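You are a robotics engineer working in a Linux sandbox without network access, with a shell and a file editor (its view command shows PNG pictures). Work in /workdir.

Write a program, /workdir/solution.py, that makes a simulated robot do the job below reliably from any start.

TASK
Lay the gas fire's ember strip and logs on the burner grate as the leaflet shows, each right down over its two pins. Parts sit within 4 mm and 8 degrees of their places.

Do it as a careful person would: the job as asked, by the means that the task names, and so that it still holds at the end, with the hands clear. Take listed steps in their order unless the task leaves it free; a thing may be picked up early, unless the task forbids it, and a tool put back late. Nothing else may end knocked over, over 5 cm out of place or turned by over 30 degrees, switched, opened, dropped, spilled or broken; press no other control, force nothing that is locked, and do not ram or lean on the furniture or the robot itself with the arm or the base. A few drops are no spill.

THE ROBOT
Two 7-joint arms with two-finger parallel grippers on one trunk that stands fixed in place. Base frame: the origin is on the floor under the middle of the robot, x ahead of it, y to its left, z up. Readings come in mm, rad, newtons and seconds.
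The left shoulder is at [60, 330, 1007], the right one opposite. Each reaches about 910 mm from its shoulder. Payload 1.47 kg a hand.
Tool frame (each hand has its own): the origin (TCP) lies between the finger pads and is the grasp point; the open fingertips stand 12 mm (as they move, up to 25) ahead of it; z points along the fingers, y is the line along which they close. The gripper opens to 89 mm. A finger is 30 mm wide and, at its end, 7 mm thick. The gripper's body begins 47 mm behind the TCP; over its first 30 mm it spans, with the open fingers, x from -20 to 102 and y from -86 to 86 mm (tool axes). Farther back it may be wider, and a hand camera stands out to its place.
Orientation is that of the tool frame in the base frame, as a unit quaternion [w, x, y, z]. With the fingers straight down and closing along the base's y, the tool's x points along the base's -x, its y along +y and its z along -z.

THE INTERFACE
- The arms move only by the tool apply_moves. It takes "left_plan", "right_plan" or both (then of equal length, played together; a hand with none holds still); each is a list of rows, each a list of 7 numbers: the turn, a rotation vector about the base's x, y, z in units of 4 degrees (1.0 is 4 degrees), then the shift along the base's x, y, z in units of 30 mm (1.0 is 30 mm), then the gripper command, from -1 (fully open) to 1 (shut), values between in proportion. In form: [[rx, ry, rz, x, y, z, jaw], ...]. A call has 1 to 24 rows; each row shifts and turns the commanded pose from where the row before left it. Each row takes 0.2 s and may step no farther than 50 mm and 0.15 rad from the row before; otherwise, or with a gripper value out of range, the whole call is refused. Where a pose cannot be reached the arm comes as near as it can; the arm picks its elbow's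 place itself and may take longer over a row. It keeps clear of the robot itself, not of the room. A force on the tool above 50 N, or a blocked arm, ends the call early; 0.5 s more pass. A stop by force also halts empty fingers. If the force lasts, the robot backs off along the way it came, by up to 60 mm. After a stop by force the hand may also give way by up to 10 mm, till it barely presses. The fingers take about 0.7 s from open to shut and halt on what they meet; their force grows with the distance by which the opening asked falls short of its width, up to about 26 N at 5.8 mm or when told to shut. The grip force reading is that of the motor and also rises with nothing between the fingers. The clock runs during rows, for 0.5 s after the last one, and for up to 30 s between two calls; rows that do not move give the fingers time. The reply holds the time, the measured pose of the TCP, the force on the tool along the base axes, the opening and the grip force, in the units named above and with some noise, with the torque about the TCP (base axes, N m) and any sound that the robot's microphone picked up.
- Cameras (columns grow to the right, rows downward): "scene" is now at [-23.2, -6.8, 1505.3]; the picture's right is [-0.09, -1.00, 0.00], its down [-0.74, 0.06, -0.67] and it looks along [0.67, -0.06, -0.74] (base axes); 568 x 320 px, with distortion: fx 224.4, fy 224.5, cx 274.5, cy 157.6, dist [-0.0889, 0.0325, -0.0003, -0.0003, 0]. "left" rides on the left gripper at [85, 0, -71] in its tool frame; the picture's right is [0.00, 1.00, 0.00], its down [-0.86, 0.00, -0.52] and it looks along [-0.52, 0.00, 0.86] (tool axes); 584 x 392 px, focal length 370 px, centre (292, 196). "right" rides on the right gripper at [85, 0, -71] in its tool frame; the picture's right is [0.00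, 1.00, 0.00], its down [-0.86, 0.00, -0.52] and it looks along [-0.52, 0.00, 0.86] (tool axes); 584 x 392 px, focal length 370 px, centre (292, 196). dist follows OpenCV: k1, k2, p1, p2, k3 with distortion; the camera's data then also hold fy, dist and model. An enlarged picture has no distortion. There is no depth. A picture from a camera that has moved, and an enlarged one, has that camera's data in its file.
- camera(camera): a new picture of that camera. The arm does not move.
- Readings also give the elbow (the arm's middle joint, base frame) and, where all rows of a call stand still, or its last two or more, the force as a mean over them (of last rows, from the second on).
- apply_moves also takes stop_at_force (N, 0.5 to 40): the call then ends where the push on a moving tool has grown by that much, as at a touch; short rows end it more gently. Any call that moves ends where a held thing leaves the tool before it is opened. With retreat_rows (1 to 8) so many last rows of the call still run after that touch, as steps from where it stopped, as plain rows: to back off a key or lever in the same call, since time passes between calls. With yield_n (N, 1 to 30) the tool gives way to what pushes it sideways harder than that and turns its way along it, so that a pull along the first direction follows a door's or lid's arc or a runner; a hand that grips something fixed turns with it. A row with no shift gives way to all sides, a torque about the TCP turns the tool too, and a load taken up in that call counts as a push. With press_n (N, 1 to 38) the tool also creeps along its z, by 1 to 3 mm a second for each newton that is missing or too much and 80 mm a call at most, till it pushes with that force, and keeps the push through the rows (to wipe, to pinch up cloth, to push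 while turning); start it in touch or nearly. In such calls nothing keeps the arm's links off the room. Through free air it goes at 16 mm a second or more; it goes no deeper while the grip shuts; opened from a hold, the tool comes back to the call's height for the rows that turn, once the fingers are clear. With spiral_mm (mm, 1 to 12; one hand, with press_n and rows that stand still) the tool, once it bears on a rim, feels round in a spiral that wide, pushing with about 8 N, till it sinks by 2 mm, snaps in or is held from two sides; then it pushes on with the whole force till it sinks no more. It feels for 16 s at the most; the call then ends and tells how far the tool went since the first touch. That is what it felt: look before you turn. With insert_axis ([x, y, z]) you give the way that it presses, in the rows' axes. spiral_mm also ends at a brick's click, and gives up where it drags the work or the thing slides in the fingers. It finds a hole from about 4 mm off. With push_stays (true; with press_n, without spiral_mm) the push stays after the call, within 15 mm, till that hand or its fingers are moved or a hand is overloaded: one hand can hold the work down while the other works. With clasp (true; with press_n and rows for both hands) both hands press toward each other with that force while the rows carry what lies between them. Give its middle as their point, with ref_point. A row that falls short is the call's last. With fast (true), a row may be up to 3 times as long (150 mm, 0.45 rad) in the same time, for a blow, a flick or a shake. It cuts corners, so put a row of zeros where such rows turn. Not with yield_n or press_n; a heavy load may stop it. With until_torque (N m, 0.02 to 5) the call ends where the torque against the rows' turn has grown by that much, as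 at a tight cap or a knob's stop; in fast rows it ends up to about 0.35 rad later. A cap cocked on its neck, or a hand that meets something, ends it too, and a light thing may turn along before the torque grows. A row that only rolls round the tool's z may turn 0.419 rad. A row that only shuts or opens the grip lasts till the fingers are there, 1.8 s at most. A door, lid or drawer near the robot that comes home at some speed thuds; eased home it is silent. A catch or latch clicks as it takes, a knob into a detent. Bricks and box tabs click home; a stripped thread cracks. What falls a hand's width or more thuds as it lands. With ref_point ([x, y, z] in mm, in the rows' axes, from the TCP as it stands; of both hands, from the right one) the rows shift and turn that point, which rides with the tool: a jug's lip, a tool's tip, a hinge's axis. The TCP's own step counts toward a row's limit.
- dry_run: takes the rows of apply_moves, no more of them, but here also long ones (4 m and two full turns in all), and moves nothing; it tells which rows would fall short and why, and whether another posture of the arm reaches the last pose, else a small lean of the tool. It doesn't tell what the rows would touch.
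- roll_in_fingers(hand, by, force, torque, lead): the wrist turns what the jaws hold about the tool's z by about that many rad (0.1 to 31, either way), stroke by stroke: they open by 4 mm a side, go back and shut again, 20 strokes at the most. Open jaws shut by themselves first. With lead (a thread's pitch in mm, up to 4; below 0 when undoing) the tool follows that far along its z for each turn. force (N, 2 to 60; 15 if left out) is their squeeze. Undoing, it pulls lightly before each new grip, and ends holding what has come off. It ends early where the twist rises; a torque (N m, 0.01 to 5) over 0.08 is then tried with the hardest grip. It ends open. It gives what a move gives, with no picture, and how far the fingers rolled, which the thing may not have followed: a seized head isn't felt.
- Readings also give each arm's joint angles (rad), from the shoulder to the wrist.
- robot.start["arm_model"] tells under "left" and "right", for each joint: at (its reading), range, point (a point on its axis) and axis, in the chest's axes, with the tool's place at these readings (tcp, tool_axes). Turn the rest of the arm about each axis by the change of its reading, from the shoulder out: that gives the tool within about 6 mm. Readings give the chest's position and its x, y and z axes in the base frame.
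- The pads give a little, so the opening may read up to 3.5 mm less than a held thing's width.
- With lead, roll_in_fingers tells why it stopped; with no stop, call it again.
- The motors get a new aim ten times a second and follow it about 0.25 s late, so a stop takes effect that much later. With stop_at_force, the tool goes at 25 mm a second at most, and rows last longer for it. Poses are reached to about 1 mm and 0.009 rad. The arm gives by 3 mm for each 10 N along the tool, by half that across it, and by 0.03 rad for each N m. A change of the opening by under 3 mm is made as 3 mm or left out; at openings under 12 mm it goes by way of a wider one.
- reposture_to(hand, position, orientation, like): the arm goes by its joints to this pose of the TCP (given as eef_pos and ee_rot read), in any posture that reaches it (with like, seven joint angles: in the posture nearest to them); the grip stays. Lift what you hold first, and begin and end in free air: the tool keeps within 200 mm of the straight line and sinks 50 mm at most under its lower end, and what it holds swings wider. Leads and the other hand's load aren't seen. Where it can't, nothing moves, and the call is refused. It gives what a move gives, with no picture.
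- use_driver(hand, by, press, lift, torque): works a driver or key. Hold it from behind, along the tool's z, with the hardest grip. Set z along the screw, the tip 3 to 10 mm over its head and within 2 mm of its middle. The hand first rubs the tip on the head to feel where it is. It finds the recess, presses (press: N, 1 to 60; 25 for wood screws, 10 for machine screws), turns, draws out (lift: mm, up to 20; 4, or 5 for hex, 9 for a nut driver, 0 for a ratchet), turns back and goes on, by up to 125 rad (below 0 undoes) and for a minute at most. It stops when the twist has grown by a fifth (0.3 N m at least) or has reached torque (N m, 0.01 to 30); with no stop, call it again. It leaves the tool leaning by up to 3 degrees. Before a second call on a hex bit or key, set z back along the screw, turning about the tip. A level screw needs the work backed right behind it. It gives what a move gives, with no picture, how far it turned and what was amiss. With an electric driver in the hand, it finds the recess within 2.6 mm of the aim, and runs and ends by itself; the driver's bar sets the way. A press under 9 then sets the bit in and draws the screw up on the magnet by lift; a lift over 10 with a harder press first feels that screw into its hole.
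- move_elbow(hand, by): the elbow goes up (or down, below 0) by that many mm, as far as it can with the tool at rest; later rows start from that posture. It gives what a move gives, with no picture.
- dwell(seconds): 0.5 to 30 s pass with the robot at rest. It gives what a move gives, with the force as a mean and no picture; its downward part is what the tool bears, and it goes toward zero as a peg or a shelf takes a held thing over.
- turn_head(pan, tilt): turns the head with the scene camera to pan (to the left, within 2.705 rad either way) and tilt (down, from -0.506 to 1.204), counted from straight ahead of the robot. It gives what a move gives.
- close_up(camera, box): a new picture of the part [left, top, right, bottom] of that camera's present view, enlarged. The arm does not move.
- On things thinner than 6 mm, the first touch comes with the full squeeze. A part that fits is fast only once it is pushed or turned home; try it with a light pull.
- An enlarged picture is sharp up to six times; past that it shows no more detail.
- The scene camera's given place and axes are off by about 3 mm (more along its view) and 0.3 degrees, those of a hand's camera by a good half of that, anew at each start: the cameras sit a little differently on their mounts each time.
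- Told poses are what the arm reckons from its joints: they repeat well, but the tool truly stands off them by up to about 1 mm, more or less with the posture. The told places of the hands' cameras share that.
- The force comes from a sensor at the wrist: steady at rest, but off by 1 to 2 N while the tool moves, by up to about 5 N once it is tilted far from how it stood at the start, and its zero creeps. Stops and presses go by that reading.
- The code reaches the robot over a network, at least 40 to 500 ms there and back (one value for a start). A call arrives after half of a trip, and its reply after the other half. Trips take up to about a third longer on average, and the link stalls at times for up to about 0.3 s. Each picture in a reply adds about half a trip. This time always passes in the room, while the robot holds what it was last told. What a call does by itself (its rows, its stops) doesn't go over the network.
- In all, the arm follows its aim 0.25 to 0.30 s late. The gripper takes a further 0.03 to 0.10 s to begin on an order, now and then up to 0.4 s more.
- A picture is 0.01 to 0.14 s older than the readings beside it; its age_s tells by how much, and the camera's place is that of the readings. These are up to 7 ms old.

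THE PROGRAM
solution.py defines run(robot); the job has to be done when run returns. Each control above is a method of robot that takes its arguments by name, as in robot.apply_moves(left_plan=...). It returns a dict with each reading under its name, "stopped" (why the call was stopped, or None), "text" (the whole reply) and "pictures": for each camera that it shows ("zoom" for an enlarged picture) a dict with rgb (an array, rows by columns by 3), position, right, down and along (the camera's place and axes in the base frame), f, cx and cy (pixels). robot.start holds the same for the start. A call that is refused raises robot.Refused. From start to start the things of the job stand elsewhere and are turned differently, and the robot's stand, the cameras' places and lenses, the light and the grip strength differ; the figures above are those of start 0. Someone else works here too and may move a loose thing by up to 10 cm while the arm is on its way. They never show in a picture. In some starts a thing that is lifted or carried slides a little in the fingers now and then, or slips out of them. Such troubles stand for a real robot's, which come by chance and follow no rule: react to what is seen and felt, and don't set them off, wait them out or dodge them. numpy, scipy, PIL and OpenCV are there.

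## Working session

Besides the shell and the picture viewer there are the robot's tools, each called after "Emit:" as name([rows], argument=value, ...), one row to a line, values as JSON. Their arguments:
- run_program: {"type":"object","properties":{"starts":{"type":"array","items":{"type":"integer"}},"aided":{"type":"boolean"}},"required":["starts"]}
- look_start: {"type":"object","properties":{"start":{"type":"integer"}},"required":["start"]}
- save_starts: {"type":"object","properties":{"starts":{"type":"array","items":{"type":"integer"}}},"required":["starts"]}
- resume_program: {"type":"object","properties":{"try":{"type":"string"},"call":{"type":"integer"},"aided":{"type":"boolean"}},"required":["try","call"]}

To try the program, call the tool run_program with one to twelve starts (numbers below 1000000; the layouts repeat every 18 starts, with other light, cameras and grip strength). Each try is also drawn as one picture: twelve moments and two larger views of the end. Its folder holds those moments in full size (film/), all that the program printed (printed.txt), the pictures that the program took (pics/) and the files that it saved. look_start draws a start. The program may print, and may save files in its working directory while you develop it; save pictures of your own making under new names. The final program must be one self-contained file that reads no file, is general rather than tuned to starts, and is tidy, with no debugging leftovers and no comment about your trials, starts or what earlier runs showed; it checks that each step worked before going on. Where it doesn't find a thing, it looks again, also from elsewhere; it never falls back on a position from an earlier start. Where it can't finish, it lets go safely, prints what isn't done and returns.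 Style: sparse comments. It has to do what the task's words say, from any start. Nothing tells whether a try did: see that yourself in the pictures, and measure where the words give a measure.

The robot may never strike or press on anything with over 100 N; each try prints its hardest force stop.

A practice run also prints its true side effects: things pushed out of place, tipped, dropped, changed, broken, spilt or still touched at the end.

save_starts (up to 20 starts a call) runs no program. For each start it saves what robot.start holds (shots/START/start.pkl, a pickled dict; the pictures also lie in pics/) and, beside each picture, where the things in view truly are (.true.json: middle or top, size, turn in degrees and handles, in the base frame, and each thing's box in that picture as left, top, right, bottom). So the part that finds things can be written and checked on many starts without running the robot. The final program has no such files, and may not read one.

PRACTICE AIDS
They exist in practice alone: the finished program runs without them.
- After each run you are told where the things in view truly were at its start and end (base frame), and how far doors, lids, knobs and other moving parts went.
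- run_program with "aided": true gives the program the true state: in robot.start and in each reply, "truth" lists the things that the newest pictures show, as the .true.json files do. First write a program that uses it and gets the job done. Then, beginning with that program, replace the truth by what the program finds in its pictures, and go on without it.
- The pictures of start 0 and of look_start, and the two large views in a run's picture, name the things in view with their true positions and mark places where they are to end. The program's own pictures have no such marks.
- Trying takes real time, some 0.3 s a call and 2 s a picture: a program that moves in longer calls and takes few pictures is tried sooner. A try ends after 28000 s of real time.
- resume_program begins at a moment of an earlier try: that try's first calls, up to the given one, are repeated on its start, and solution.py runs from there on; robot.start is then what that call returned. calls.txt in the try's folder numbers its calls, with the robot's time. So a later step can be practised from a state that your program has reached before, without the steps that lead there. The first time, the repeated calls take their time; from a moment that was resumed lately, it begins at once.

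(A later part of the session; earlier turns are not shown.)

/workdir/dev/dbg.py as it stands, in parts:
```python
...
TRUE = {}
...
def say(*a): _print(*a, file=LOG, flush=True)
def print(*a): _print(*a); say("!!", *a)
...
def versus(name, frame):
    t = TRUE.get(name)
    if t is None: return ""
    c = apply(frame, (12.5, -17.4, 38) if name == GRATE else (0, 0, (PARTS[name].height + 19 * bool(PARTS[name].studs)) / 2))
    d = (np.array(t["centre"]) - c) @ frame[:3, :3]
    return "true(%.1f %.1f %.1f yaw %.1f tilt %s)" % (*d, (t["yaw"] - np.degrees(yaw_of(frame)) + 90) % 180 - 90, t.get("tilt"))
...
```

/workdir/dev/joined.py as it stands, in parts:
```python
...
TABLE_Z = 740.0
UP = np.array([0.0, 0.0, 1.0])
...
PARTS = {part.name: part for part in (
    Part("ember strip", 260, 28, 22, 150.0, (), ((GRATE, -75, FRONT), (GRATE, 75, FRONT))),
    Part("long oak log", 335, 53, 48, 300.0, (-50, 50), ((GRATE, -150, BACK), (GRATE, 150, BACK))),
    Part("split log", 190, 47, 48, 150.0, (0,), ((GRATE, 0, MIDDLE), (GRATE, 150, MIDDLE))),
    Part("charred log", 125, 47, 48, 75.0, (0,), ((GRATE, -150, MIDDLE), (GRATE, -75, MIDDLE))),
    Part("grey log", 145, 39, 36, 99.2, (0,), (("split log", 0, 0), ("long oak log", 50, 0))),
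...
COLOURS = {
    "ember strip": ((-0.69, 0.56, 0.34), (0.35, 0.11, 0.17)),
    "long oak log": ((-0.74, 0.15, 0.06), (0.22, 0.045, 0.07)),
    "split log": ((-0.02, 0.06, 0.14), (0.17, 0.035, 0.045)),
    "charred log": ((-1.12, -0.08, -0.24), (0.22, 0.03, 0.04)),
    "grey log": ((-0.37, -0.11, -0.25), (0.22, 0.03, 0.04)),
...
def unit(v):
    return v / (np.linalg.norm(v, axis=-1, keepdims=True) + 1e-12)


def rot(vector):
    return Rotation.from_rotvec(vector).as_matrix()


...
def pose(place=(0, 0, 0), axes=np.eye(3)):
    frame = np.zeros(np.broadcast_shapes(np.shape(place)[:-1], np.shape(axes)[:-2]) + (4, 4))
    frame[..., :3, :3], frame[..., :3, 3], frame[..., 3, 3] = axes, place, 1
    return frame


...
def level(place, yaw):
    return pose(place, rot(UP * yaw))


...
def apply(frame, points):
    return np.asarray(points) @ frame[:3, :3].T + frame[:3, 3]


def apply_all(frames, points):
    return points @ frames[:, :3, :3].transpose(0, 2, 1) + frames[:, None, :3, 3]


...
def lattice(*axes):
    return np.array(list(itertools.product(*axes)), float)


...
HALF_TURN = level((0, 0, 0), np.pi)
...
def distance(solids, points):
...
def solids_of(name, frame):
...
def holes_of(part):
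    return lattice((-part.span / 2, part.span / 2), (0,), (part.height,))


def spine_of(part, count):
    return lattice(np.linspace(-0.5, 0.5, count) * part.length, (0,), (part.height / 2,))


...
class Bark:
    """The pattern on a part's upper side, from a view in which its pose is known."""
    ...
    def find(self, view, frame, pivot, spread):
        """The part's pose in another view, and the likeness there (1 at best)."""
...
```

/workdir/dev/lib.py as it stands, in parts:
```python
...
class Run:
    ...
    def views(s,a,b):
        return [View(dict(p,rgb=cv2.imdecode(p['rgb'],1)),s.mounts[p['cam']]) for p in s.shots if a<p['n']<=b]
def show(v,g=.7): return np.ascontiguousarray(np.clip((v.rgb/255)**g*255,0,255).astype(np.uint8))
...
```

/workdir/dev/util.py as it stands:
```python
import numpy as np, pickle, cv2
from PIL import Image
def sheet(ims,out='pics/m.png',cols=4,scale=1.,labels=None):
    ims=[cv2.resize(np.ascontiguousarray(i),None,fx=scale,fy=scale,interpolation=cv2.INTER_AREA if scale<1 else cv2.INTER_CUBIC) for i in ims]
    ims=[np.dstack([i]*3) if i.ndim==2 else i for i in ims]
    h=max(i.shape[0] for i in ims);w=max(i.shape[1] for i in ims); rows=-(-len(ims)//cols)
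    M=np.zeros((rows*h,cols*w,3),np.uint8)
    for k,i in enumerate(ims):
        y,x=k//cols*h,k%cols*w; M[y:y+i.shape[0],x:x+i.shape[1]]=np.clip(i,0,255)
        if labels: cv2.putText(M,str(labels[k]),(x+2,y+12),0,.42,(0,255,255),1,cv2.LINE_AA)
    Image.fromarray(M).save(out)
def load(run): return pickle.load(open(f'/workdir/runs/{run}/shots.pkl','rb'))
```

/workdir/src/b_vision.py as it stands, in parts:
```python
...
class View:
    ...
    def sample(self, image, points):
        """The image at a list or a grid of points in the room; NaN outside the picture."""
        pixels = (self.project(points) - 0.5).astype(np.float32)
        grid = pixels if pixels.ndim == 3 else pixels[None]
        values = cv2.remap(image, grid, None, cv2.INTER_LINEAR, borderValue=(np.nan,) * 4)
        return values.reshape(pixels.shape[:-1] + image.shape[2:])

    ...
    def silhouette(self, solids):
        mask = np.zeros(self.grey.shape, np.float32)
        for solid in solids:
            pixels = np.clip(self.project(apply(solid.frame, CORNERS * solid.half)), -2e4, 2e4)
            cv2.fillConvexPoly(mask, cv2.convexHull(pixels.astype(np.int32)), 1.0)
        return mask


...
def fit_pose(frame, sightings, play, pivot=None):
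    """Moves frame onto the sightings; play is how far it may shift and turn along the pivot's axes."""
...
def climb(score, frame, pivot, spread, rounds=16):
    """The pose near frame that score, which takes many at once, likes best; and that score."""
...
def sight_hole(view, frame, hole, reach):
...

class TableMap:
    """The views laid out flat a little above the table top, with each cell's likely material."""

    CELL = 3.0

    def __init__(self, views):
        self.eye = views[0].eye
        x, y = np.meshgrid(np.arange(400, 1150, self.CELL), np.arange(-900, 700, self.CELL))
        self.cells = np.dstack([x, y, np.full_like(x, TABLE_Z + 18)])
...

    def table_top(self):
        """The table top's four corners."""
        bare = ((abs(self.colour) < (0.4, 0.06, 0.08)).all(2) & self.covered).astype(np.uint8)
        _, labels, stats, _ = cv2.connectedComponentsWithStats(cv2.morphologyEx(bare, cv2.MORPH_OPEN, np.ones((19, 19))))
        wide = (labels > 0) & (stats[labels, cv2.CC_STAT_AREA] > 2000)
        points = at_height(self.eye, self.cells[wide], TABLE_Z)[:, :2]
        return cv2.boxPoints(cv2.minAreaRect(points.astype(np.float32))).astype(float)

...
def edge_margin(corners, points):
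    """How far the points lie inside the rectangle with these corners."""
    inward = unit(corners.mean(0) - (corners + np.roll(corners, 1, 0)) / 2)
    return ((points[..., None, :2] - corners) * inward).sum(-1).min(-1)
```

View /workdir/pics/m.png

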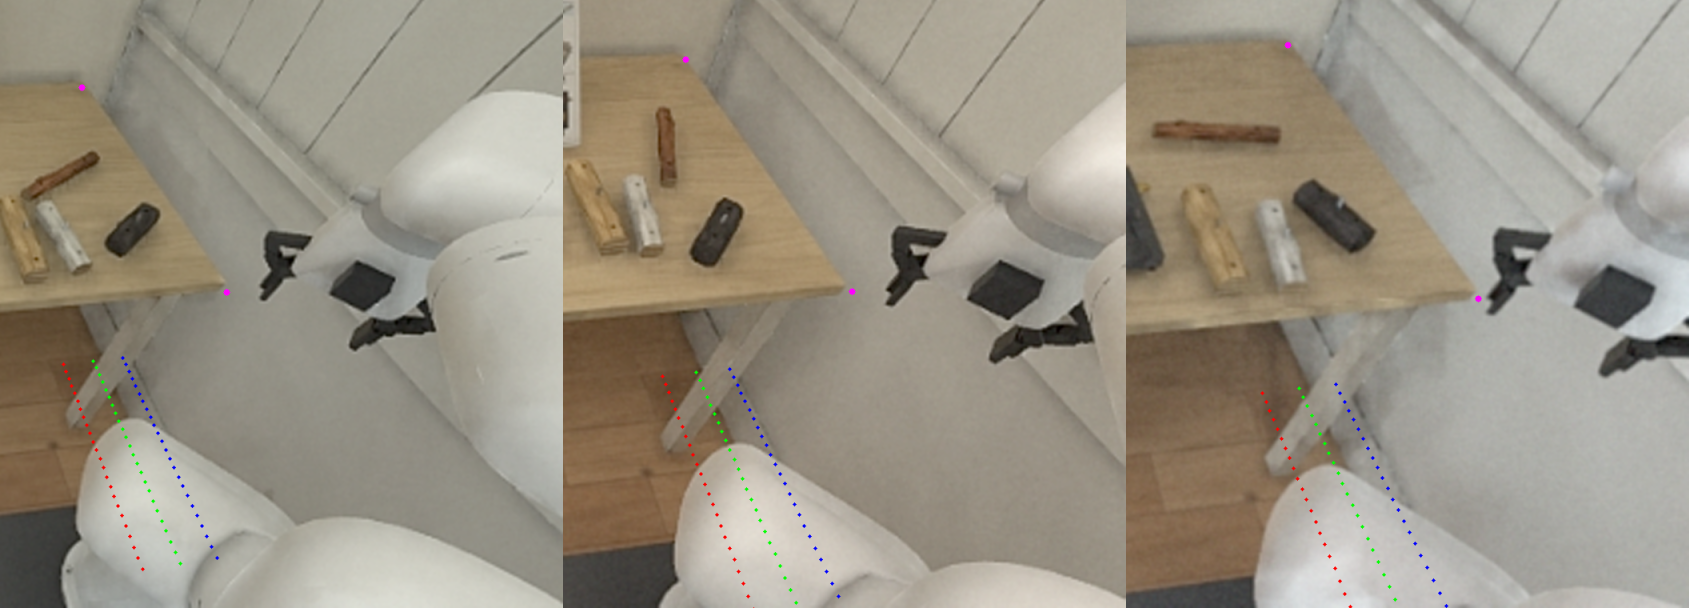

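```bash
cd /workdir && python3 - <<'E'
s=open('src/b_vision.py').read()
old=s[s.index('class TableMap:'):s.index('    def table_top(self):')]
new='''def tints(rgb):
    red, green, blue = np.moveaxis(np.log(rgb + 6), -1, 0)
    return np.stack([green, red - green, green - blue], -1)


def materials(colour):
    """Each material's chance, for tints counted from the table top's."""
    odds = {name: (1 + (((colour - mean) / spread) ** 2).sum(-1) / 6) ** -4.5 / np.prod(spread)
            for name, (mean, spread) in COLOURS.items()}
    total = sum(odds.values()) + 1.0
    return {name: (value / total).astype(np.float32) for name, value in odds.items()}


class TableMap:
    """The views laid out flat a little above the table top, with each cell's likely material."""

    CELL = 3.0

    def __init__(self, views):
        self.eye = views[0].eye
        x, y = np.meshgrid(np.arange(400, 1150, self.CELL), np.arange(-900, 700, self.CELL))
        self.cells = np.dstack([x, y, np.full_like(x, TABLE_Z + 18)])
        layers = np.array([view.sample(cv2.GaussianBlur(view.rgb, (0, 0), 1.2), self.cells) for view in views])
        count = np.isfinite(layers).sum(0)
        self.covered = count[..., 0] > 0
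        colour = tints(np.nansum(layers, 0) / np.maximum(count, 1))

        u, v, green = (x - 750) / 300, (y + 100) / 600, colour[..., 0]
        core = self.covered & (abs(u) < 0.8) & (abs(v) < 0.95)
        terms = np.dstack([u ** 0, u, v, u * u, u * v, v * v])
        table = np.median(colour[core & (green > np.percentile(green[core], 35))], axis=0)
        for _ in range(3):
            bare = core & (abs(colour - table) < (0.25, 0.05, 0.07)).all(2)
            normal = terms[bare].T @ terms[bare] + np.diag([1e-6, 5, 5, 20, 20, 20])
            table = terms @ np.linalg.solve(normal, terms[bare].T @ colour[bare])
        self.colour = colour - table
        self.chance = {name: chance * self.covered for name, chance in materials(self.colour).items()}

'''
s=s.replace(old,new)
s=s.rstrip('\n')+'''


class Witness:
    """What one view says about a part that may lie in any way. Each score takes many poses at once."""

    def __init__(self, part, view, table, others):
        self.part, self.view = part, view
        colour = tints(cv2.GaussianBlur(view.rgb, (0, 0), 1.0))
        top = lattice(range(400, 1150, 15), range(-900, 700, 15), (TABLE_Z,))
        bare = (edge_margin(table, top) > 20) & (view.sample(view.silhouette(others), top) == 0)
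        bare = view.sample(colour, top[bare])
        self.colour = colour - np.median(bare[bare[:, 0] >= np.percentile(bare[:, 0], 35)], axis=0)
        self.chance = materials(self.colour)[part.name]
        self.maps = {}

    def pixels(self, frames, length):
        return length * self.view.data["f"] / np.linalg.norm(frames[0, :3, 3] - self.view.eye)

    def outline(self, frames, blur):
        """How much more of the part's colour lies inside its outline than around it."""
        if blur not in self.maps:
            self.maps[blur] = cv2.GaussianBlur(self.chance, (0, 0), self.pixels(frames, blur)) - 0.4
        part, axis = self.part, frames[:, None, :3, 0]
        spine = apply_all(frames, spine_of(part, 16) * (1 - 2 * blur / part.length, 1, 1))
        sight = unit(spine - self.view.eye)
        side = unit(np.cross(axis, sight))
        slant = (axis * sight).sum(-1, keepdims=True)
        ahead, radius = np.cross(sight, side), (part.width + part.height) / 4 + 0.5
        inside = [spine + k * (radius - blur) * side for k in (-1, 0, 1)]
        outside = [spine + k * (radius + blur) * side for k in (-1, 1)]
        arc = np.linspace(-1.2, 1.2, 6)[:, None]
        for end, way in (([0], -1), ([-1], 1)):
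            rim = spine[:, end] + radius * (np.sin(arc) * side[:, end] + way * np.cos(arc) * (abs(slant) * ahead)[:, end])
            inside.append(rim)
            outside.append(rim + 2 * way * blur * axis)
        inside, outside = [np.nan_to_num(self.view.sample(self.maps[blur], np.hstack(points))) for points in (inside, outside)]
        return inside.mean(1) - outside.mean(1)

    def mouths(self, frames):
        """The holes' mouths on the side that is turned to the camera, and how squarely it is."""
        facing = (unit(self.view.eye - frames[:, :3, 3]) * frames[:, :3, 2]).sum(1)
        return holes_of(self.part) - UP * self.part.height * (facing < 0)[:, None, None], abs(facing)

    def holes(self, frames):
        """How much darker than their surroundings the mouths are."""
        def disc(width):
            return cv2.getStructuringElement(cv2.MORPH_ELLIPSE, (int(self.pixels(frames, width)) | 1,) * 2)

        dips = cv2.dilate(cv2.morphologyEx(self.colour[..., 0], cv2.MORPH_BLACKHAT, disc(13)), disc(4))
        mouths, facing = self.mouths(frames)
        beside = [self.view.sample(dips, apply_all(frames, mouths + (x, 0, 0))) for x in (0, -11, 11)]
        return (np.nan_to_num(beside[0] - np.maximum(*beside[1:]) - 0.1).clip(-0.1, 0.7)).sum(1) * (facing > 0.3) * facing ** 0.5

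    def studs(self, frames):
        """How clearly something thin stands where the studs would be seen."""
        part, scores = self.part, []
        for frame in frames:
            points = apply(frame, lattice(part.studs, (0,), part.height + np.arange(5, 16, 2)))
            sight = unit(self.view.eye - points)
            rays = points[:, None] + np.arange(0, 90, 4)[:, None] * sight[:, None]
            shown = distance(solids_of(part.name, frame)[:1], rays).min(1) > 2
            lines = points[:, None] + np.arange(-10, 11)[:, None] * unit(np.cross(frame[:3, 2], sight))[:, None]
            colour = self.view.sample(self.colour, lines) / (0.5, 0.15, 0.25)
            left, middle, right = colour[:, :9], colour[:, 6:15], colour[:, 12:]
            ridge = np.sqrt(((middle - left) * (middle - right)).sum(-1).clip(0, 1)) - 0.35
            scores.append(np.nan_to_num(ridge[shown]).sum(0).max() / len(points))
        return np.array(scores)


def rolled(part, frame, angle):
    middle = UP * part.height / 2
    return frame @ pose(middle, rot(np.multiply.outer(angle, (1.0, 0, 0)))) @ pose(-middle)


def locate(part, witnesses, frame):
    """The pose of a part that lies in any way near frame, or None."""
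    for blur, spread in ((8.0, 18.0), (4.0, 6.0), (2.0, 2.5)):
        play = spread * np.array([1, 1, 1, 0, 2 / part.length, 2 / part.length])
        frame, score = climb(lambda frames: np.mean([witness.outline(frames, blur) for witness in witnesses], 0),
                             frame, frame @ pose(UP * part.height / 2), play, 10)
    if score < 0.15:
        return None
    frames = rolled(part, frame, np.radians(np.arange(-90, 90, 4)))
    holes = sum(witness.holes(frames) for witness in witnesses)
    frame = frames[holes.argmax()]
    sightings = []
    for witness in witnesses:
        (mouths,), (facing,) = witness.mouths(frame[None])
        sightings += filter(None, (sight_hole(witness.view, frame, mouth, 7) for mouth in mouths if facing > 0.4))
    if sightings:
        play = np.array([3, 1, 1, 0.2, 3 / part.length, 3 / part.length])
        frame = fit_pose(frame, sightings, play, frame @ pose(UP * part.height / 2))[0]
    frames = rolled(part, frame, np.array([0, np.pi]))
    studs = sum(witness.studs(frames) for witness in witnesses) if part.studs else np.zeros(2)
    say("     outline %.2f holes %.2f sightings %d studs" % (score, holes.max(), len(sightings)), studs)  #DBG
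    return frames[studs.argmax()]

'''
open('src/b_vision.py','w').write(s)
E
echo "say=print" >> dev/lib.py
cat > dev/t9.py <<'E'
from lib import *
import time
ims=[];lab=[];rng=np.random.default_rng(1)
for r in sorted(glob.glob('runs/013_*')):
    R=Run(r[5:])
    for c in pickle.load(open(r+'/cases.pkl','rb')):
        V=R.views(*c['views']); t=c['truth']; part=PARTS[c['name']]; TRUE[c['name']]=t; t0=time.time()
        others=R.leaflet+[s for n,f in c['frames'].items() for s in solids_of(n,f)]
        g=level(np.array(t['centre'])-UP*part.height/2+rng.normal(0,10,3),np.radians(t['yaw']+rng.normal(0,6)))
        W=[Witness(part,v,R.table,others) for v in V]
        F=locate(part,W,g)
        print(r[9:],c['name'],None if F is None else (versus(c['name'],F),'tilt %.0f'%np.degrees(np.arccos(F[2,2]))),'%.1fs'%(time.time()-t0))
        if any(a in r[9:]+c['name'] for a in sys.argv[1:]):
            for w in W: ims+=[show(w.view),w.chance*255]
if ims: sheet(ims,cols=4,scale=.7)
E
python3 dev/t9.py | paste - -
```

```text
     outline 0.49 holes 5.17 sightings 7 studs [0. 0.]	start0 thin branch ('true(0.0 -0.4 0.4 yaw 0.3 tilt 7)', 'tilt 8') 0.9s
     outline 0.50 holes 4.91 sightings 8 studs [ 0.87 -0.05]	start0 birch log ('true(-0.1 -1.0 -0.5 yaw -0.1 tilt 0)', 'tilt 4') 0.8s
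     outline 0.55 holes 5.07 sightings 8 studs [2.56 0.  ]	start0 charred log ('true(0.3 0.4 -0.5 yaw 0.1 tilt 0)', 'tilt 1') 0.7s
     outline 0.53 holes 1.97 sightings 4 studs [-0.57  0.76]	start0 split log ('true(-0.3 -3.8 -0.2 yaw -0.1 tilt 90)', 'tilt 82') 0.5s
     outline 0.60 holes 3.62 sightings 5 studs [0. 0.]	start1 thin branch ('true(-0.4 1.6 0.1 yaw 0.6 tilt 173)', 'tilt 2') 0.5s
start1 charred log None 0.6s	start1 split log None 0.6s
     outline 0.56 holes 4.94 sightings 8 studs [0. 0.]	start12 thin branch ('true(-1.5 -1.4 0.2 yaw 0.5 tilt 180)', 'tilt 1') 0.7s
     outline 0.41 holes 4.33 sightings 8 studs [-0.87  0.  ]	start12 grey log ('true(0.6 0.3 0.2 yaw 0.4 tilt 144)', 'tilt 143') 0.7s
     outline 0.56 holes 1.58 sightings 2 studs [-0.9   2.17]	start12 charred log ('true(1.5 0.8 1.5 yaw -0.4 tilt 90)', 'tilt 90') 0.7s
     outline 0.51 holes 1.47 sightings 3 studs [-0.63  1.04]	start12 split log ('true(2.6 -4.6 0.8 yaw 0.9 tilt 90)', 'tilt 80') 0.6s
     outline 0.41 holes 4.08 sightings 5 studs [0. 0.]	start16 thin branch ('true(0.6 -0.8 0.2 yaw -0.3 tilt 32)', 'tilt 34') 0.7s
     outline 0.34 holes 4.47 sightings 6 studs [0.65 0.  ]	start16 grey log ('true(0.5 0.2 -0.3 yaw -0.5 tilt 8)', 'tilt 3') 0.8s
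     outline 0.54 holes 2.27 sightings 2 studs [-0.67  0.65]	start16 charred log ('true(1.2 -2.6 0.6 yaw -0.8 tilt 90)', 'tilt 93') 0.6s
     outline 0.51 holes 1.59 sightings 2 studs [-0.87  1.08]	start16 split log ('true(1.1 2.7 0.0 yaw 0.6 tilt 90)', 'tilt 84') 0.6s
     outline 0.41 holes 3.82 sightings 4 studs [ 2.6  -0.01]	start16 long oak log ('true(-0.4 -0.1 -0.8 yaw -0.4 tilt 8)', 'tilt 10') 0.8s
     outline 0.51 holes 5.19 sightings 8 studs [0. 0.]	start4 thin branch ('true(-0.6 0.4 -0.1 yaw 0.2 tilt 0)', 'tilt 3') 0.8s
     outline 0.56 holes 1.66 sightings 2 studs [ 2.06 -0.82]	start4 charred log ('true(1.1 -0.5 -0.0 yaw 0.4 tilt 90)', 'tilt 90') 0.7s
     outline 0.44 holes 4.97 sightings 8 studs [-0.12  0.  ]	start4 split log ('true(-0.5 0.9 1.0 yaw -0.0 tilt 133)', 'tilt 131') 0.8s
     outline 0.53 holes 5.18 sightings 2 studs [0. 0.]	start8 thin branch ('true(0.9 -0.9 0.9 yaw 0.3 tilt 0)', 'tilt 3') 0.7s
     outline 0.53 holes 1.50 sightings 0 studs [-1.17  1.73]	start8 charred log ('true(-1.1 0.1 -0.2 yaw 0.8 tilt 90)', 'tilt 94') 0.7s
     outline 0.44 holes 0.69 sightings 2 studs [ 1.02 -0.71]	start8 split log ('true(-0.9 6.6 -1.8 yaw -0.1 tilt 90)', 'tilt 78') 0.6s
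     outline 0.43 holes 3.85 sightings 7 studs [2.6 0. ]	start8 long oak log ('true(-1.9 -0.1 -0.4 yaw 0.4 tilt 0)', 'tilt 1') 0.8s
```

```bash
cd /workdir && python3 dev/t9.py start1charred start8split >/dev/null; grep -v see runs/013_start1/log.txt | cut -c1-250 | tail -20
```

```text
   #37 calib t51 err [-0.1 -0.5 -0.2] [ 0.2 -0.  -0. ] F [0.1, 0.3, 0.5] o 88.8 q4,7 [1.993, 2.859]  
   #40 calib t60 err [-0.   0.2 -0.3] [-0.1  0.3 -0.3] F [0.1, 0.5, 0.0] o 88.8 q4,7 [2.4, -2.599]  
mounts {'scene': array([ 2.7,  4.9, -2.6,  6.7, -2.3, -0.7]), 'left': array([-0.6,  1.1,  1.9, -3.9,  2.5,  0.1]), 'right': array([ 0.2,  0.5, -0.5,  0.4,  2.3, -0.1])} share 0.83 true(0.3 0.8 0.0 yaw -0.3 tilt 0)
   #51 lookout t76 err [0.3 0.  0.4] [-0.   0.2  0. ] F [0.0, -0.1, 0.0] o 50.2 q4,7 [1.227, 0.288]  
   #55 down t80 err [-0.2 -0.5  0.6] [-0.1 -0.  -0. ] F [0.2, 0.2, 0.2] o 50.2 q4,7 [0.932, 0.293]  
   #56 shut 29.6 t82 err [-0.3 -0.6  1.1] [ 0.  -0.1 -0. ] F [0.1, 0.2, 0.1] o 29.0 q4,7 [0.932, 0.293]  
  moved thin branch (59.6 -126.7 0.0|0.0 0.0 56.7)
CASE roll {'name': 'thin branch', 'centre': [910.0, -633.0, 753.0], 'size': [225.0, 29.0, 26.0], 'yaw': -151.0, 'tilt': 173, 'foot_top_z': [739.0, 768.0]}
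   #83 lookout t122 err [-0.   0.1 -0.1] [-0.   0.2 -0.1] F [-0.2, 0.4, 0.1] o 68.0 q4,7 [1.237, 0.944]  
   #87 down t127 err [ 0.2 -0.6  0.9] [-0.1  0.1 -0.2] F [-0.4, 0.2, -0.3] o 68.0 q4,7 [1.358, 0.941]  
   #88 shut 47.6 t129 err [ 0.2 -0.4  0.7] [-0.1  0.1 -0.2] F [-0.5, 0.8, 0.1] o 47.9 q4,7 [1.358, 0.941]  
NOT FOUND charred log {'name': 'charred log', 'centre': [627.0, -605.0, 773.0], 'size': [125.0, 47.0, 67.0], 'yaw': 102.0, 'tilt': 0, 'foot_top_z': [740.0, 807.0]}
CASE drop {'name': 'charred log', 'centre': [627.0, -605.0, 773.0], 'size': [125.0, 47.0, 67.0], 'yaw': 102.0, 'tilt': 0, 'foot_top_z': [740.0, 807.0]}
   #120 lookout t173 err [ 0.6 -0.2  0.4] [-0.2 -0.  -0.1] F [-0.1, 0.1, -0.3] o 66.7 q4,7 [1.346, -0.136]  
   #124 down t179 err [-1.  -0.5 -0.4] [-0.2 -0.  -0.1] F [-0.4, 0.1, -0.4] o 66.7 q4,7 [1.52, -0.136]  
   #125 shut 47.0 t181 err [-0.9 -0.5 -0.2] [-0.2 -0.  -0.1] F [-0.4, 0.1, -0.2] o 47.2 q4,7 [1.52, -0.136]  
NOT FOUND split log {'name': 'split log', 'centre': [640.0, -372.0, 773.0], 'size': [190.0, 47.0, 67.0], 'yaw': 6.0, 'tilt': 0, 'foot_top_z': [740.0, 807.0]}
NOT FOUND charred log {'name': 'charred log', 'centre': [627.0, -605.0, 773.0], 'size': [125.0, 47.0, 67.0], 'yaw': 102.0, 'tilt': 0, 'foot_top_z': [740.0, 807.0]}
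CASE drop {'name': 'split log', 'centre': [640.0, -372.0, 773.0], 'size': [190.0, 47.0, 67.0], 'yaw': 6.0, 'tilt': 0, 'foot_top_z': [740.0, 807.0]}
!! laid 0 calls 154 real 201
```

View /workdir/pics/m.png

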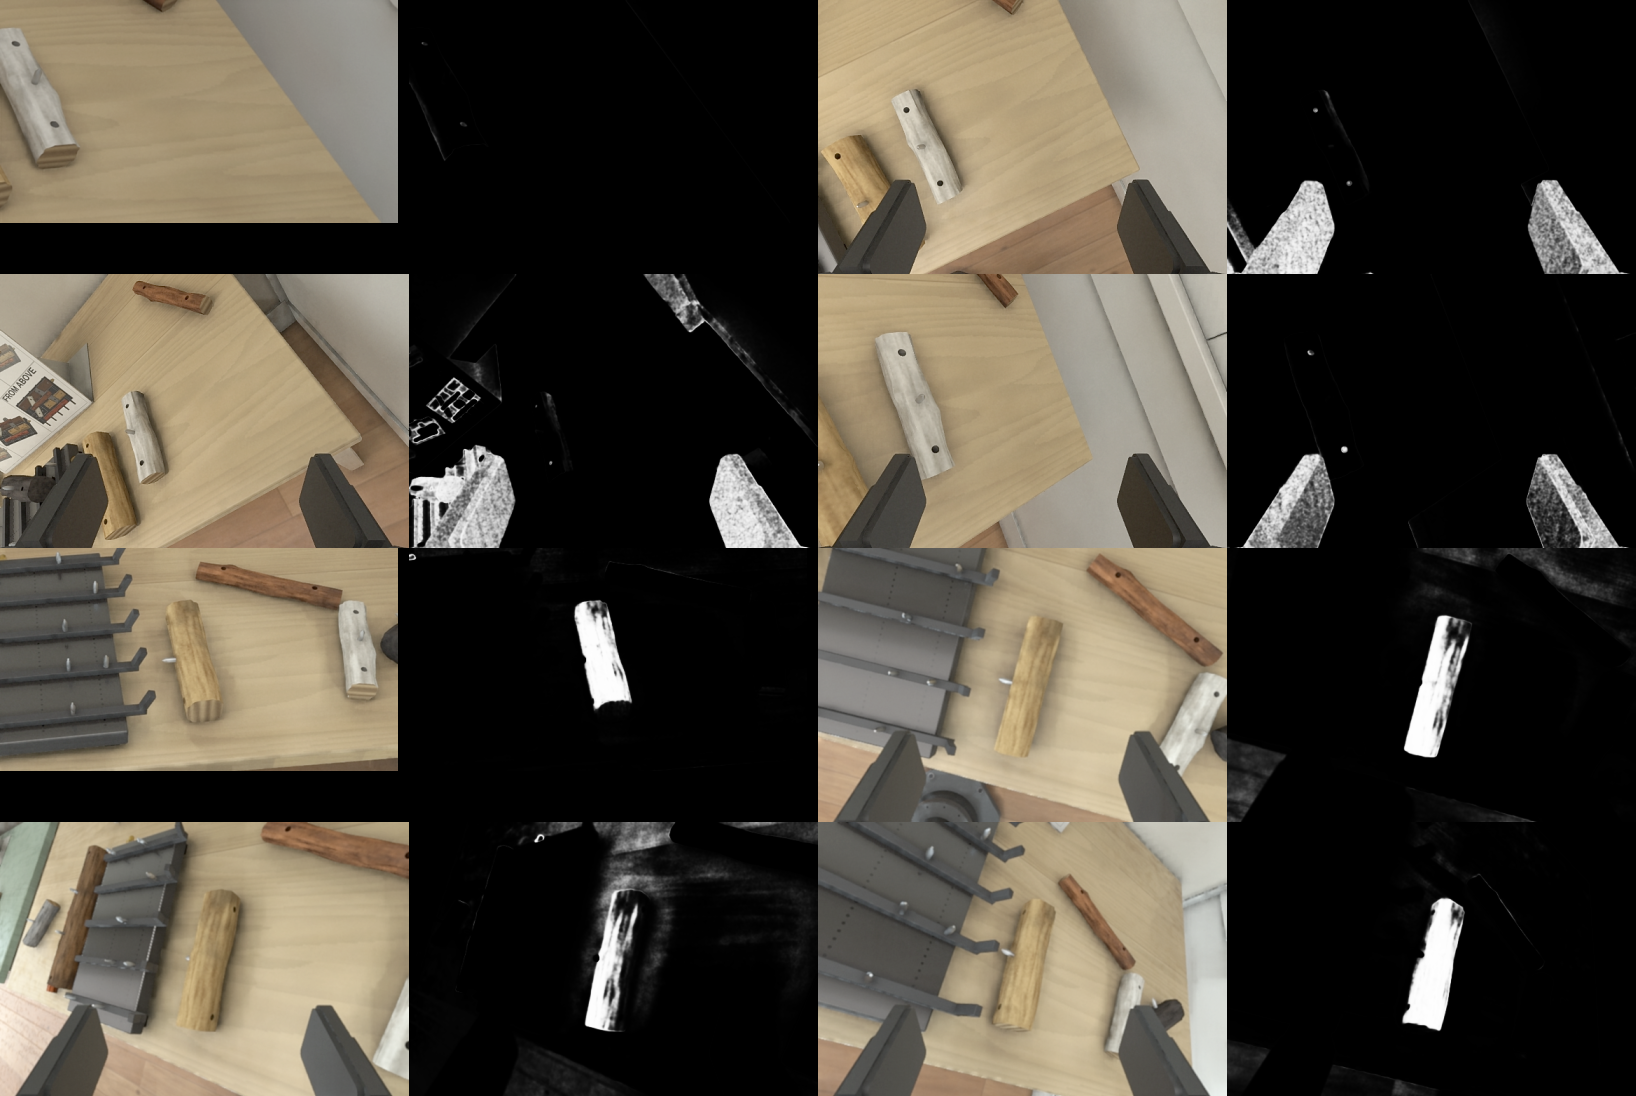

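```bash
cd /workdir && cat > dev/t7.py <<'E'
from lib import *
ims=[];lab=[];items=[]
part=PARTS['thin branch']
for r in (8,4,0,16,1,12):
    R=Run(f'013_start{r}'); c=pickle.load(open(f'runs/013_start{r}/cases.pkl','rb'))[0]
    V=R.views(*c['views']); t=c['truth']
    others=R.leaflet+[s for n,f in c['frames'].items() for s in solids_of(n,f)]
    F=locate(part,[Witness(part,v,R.table,others) for v in V],level(np.array(t['centre'])-UP*13,np.radians(t['yaw'])))
    items.append((V,F,r))
    g=np.stack(np.meshgrid(np.arange(-140,140,.35),np.arange(22,-22,-.35),[part.height]),-1)[:,:,0]
    ims.append(np.nan_to_num((V[1].sample(V[1].rgb,apply(F,g))/255)**.7*300)); lab.append(r)
for V,F,tag in items[:3]+items[4:]:
    B=Bark(part,V[1],F); print(tag)
    for W,G,t2 in items:
        row=[]
        for w in W:
            s=[B.find(w,H,H@pose(UP*part.height/2),np.array([.7,.5,.5,.05,.003,.003]))[1] for H in (G,G@HALF_TURN)]
            row.append('%.2f/%.2f(%.1f)'%(max(s),min(s),unit(w.eye-G[:3,3])@G[:3,2]))
        print('   ',t2,*row)
sheet(ims,cols=2,labels=lab)
E
python3 dev/t7.py | grep -v outline
```

```text
8
    8 0.39/0.24(0.7) 1.00/0.25(1.0) 0.82/0.20(0.8) 0.53/0.20(0.8)
    4 0.56/0.31(0.7) 0.81/0.21(1.0) 0.78/0.19(0.8) 0.67/0.26(0.8)
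    0 0.49/0.28(0.7) 0.85/0.20(1.0) 0.68/0.25(0.7) 0.76/0.27(0.9)
    16 0.59/0.12(0.6) 0.79/0.26(0.8) 0.43/0.17(0.4) 0.68/0.21(0.9)
    1 0.35/0.29(0.6) 0.24/0.24(1.0) 0.28/0.22(0.8)
    12 0.25/0.23(0.6) 0.31/0.19(1.0) 0.27/0.23(0.8) 0.26/0.17(0.8)
4
    8 0.34/0.22(0.7) 0.80/0.18(1.0) 0.71/0.15(0.8) 0.41/0.23(0.8)
    4 0.51/0.18(0.7) 1.00/0.21(1.0) 0.80/0.20(0.8) 0.67/0.24(0.8)
    0 0.45/0.26(0.7) 0.86/0.22(1.0) 0.69/0.20(0.7) 0.72/0.24(0.9)
    16 0.46/0.21(0.6) 0.75/0.24(0.8) 0.36/0.16(0.4) 0.64/0.22(0.9)
    1 0.31/0.29(0.6) 0.24/0.19(1.0) 0.23/0.16(0.8)
    12 0.18/0.18(0.6) 0.21/0.17(1.0) 0.32/0.26(0.8) 0.21/0.17(0.8)
0
    8 0.38/0.24(0.7) 0.85/0.16(1.0) 0.77/0.19(0.8) 0.44/0.25(0.8)
    4 0.57/0.26(0.7) 0.86/0.23(1.0) 0.83/0.18(0.8) 0.67/0.27(0.8)
    0 0.49/0.26(0.7) 1.00/0.26(1.0) 0.78/0.22(0.7) 0.78/0.26(0.9)
    16 0.53/0.20(0.6) 0.80/0.23(0.8) 0.42/0.18(0.4) 0.71/0.19(0.9)
    1 0.34/0.30(0.6) 0.28/0.22(1.0) 0.24/0.15(0.8)
    12 0.23/0.16(0.6) 0.18/0.18(1.0) 0.31/0.28(0.8) 0.25/0.21(0.8)
1
    8 0.19/0.14(0.7) 0.24/0.18(1.0) 0.25/0.18(0.8) 0.21/0.19(0.8)
    4 0.23/0.20(0.7) 0.24/0.17(1.0) 0.20/0.14(0.8) 0.24/0.18(0.8)
    0 0.24/0.20(0.7) 0.23/0.16(1.0) 0.26/0.20(0.7) 0.28/0.24(0.9)
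    16 0.24/0.17(0.6) 0.28/0.19(0.8) 0.20/0.16(0.4) 0.23/0.22(0.9)
    1 0.43/0.26(0.6) 1.00/0.23(1.0) 0.70/0.22(0.8)
    12 0.76/0.21(0.6) 0.80/0.21(1.0) 0.51/0.18(0.8) 0.66/0.16(0.8)
12
    8 0.18/0.17(0.7) 0.23/0.13(1.0) 0.20/0.08(0.8) 0.20/0.14(0.8)
    4 0.21/0.12(0.7) 0.13/0.13(1.0) 0.24/0.15(0.8) 0.19/0.15(0.8)
    0 0.20/0.10(0.7) 0.15/0.10(1.0) 0.23/0.14(0.7) 0.18/0.17(0.9)
    16 0.23/0.17(0.6) 0.20/0.09(0.8) 0.18/0.08(0.4) 0.26/0.17(0.9)
    1 0.45/0.24(0.6) 0.80/0.20(1.0) 0.62/0.15(0.8)
    12 0.79/0.17(0.6) 1.00/0.18(1.0) 0.59/0.18(0.8) 0.67/0.19(0.8)
```

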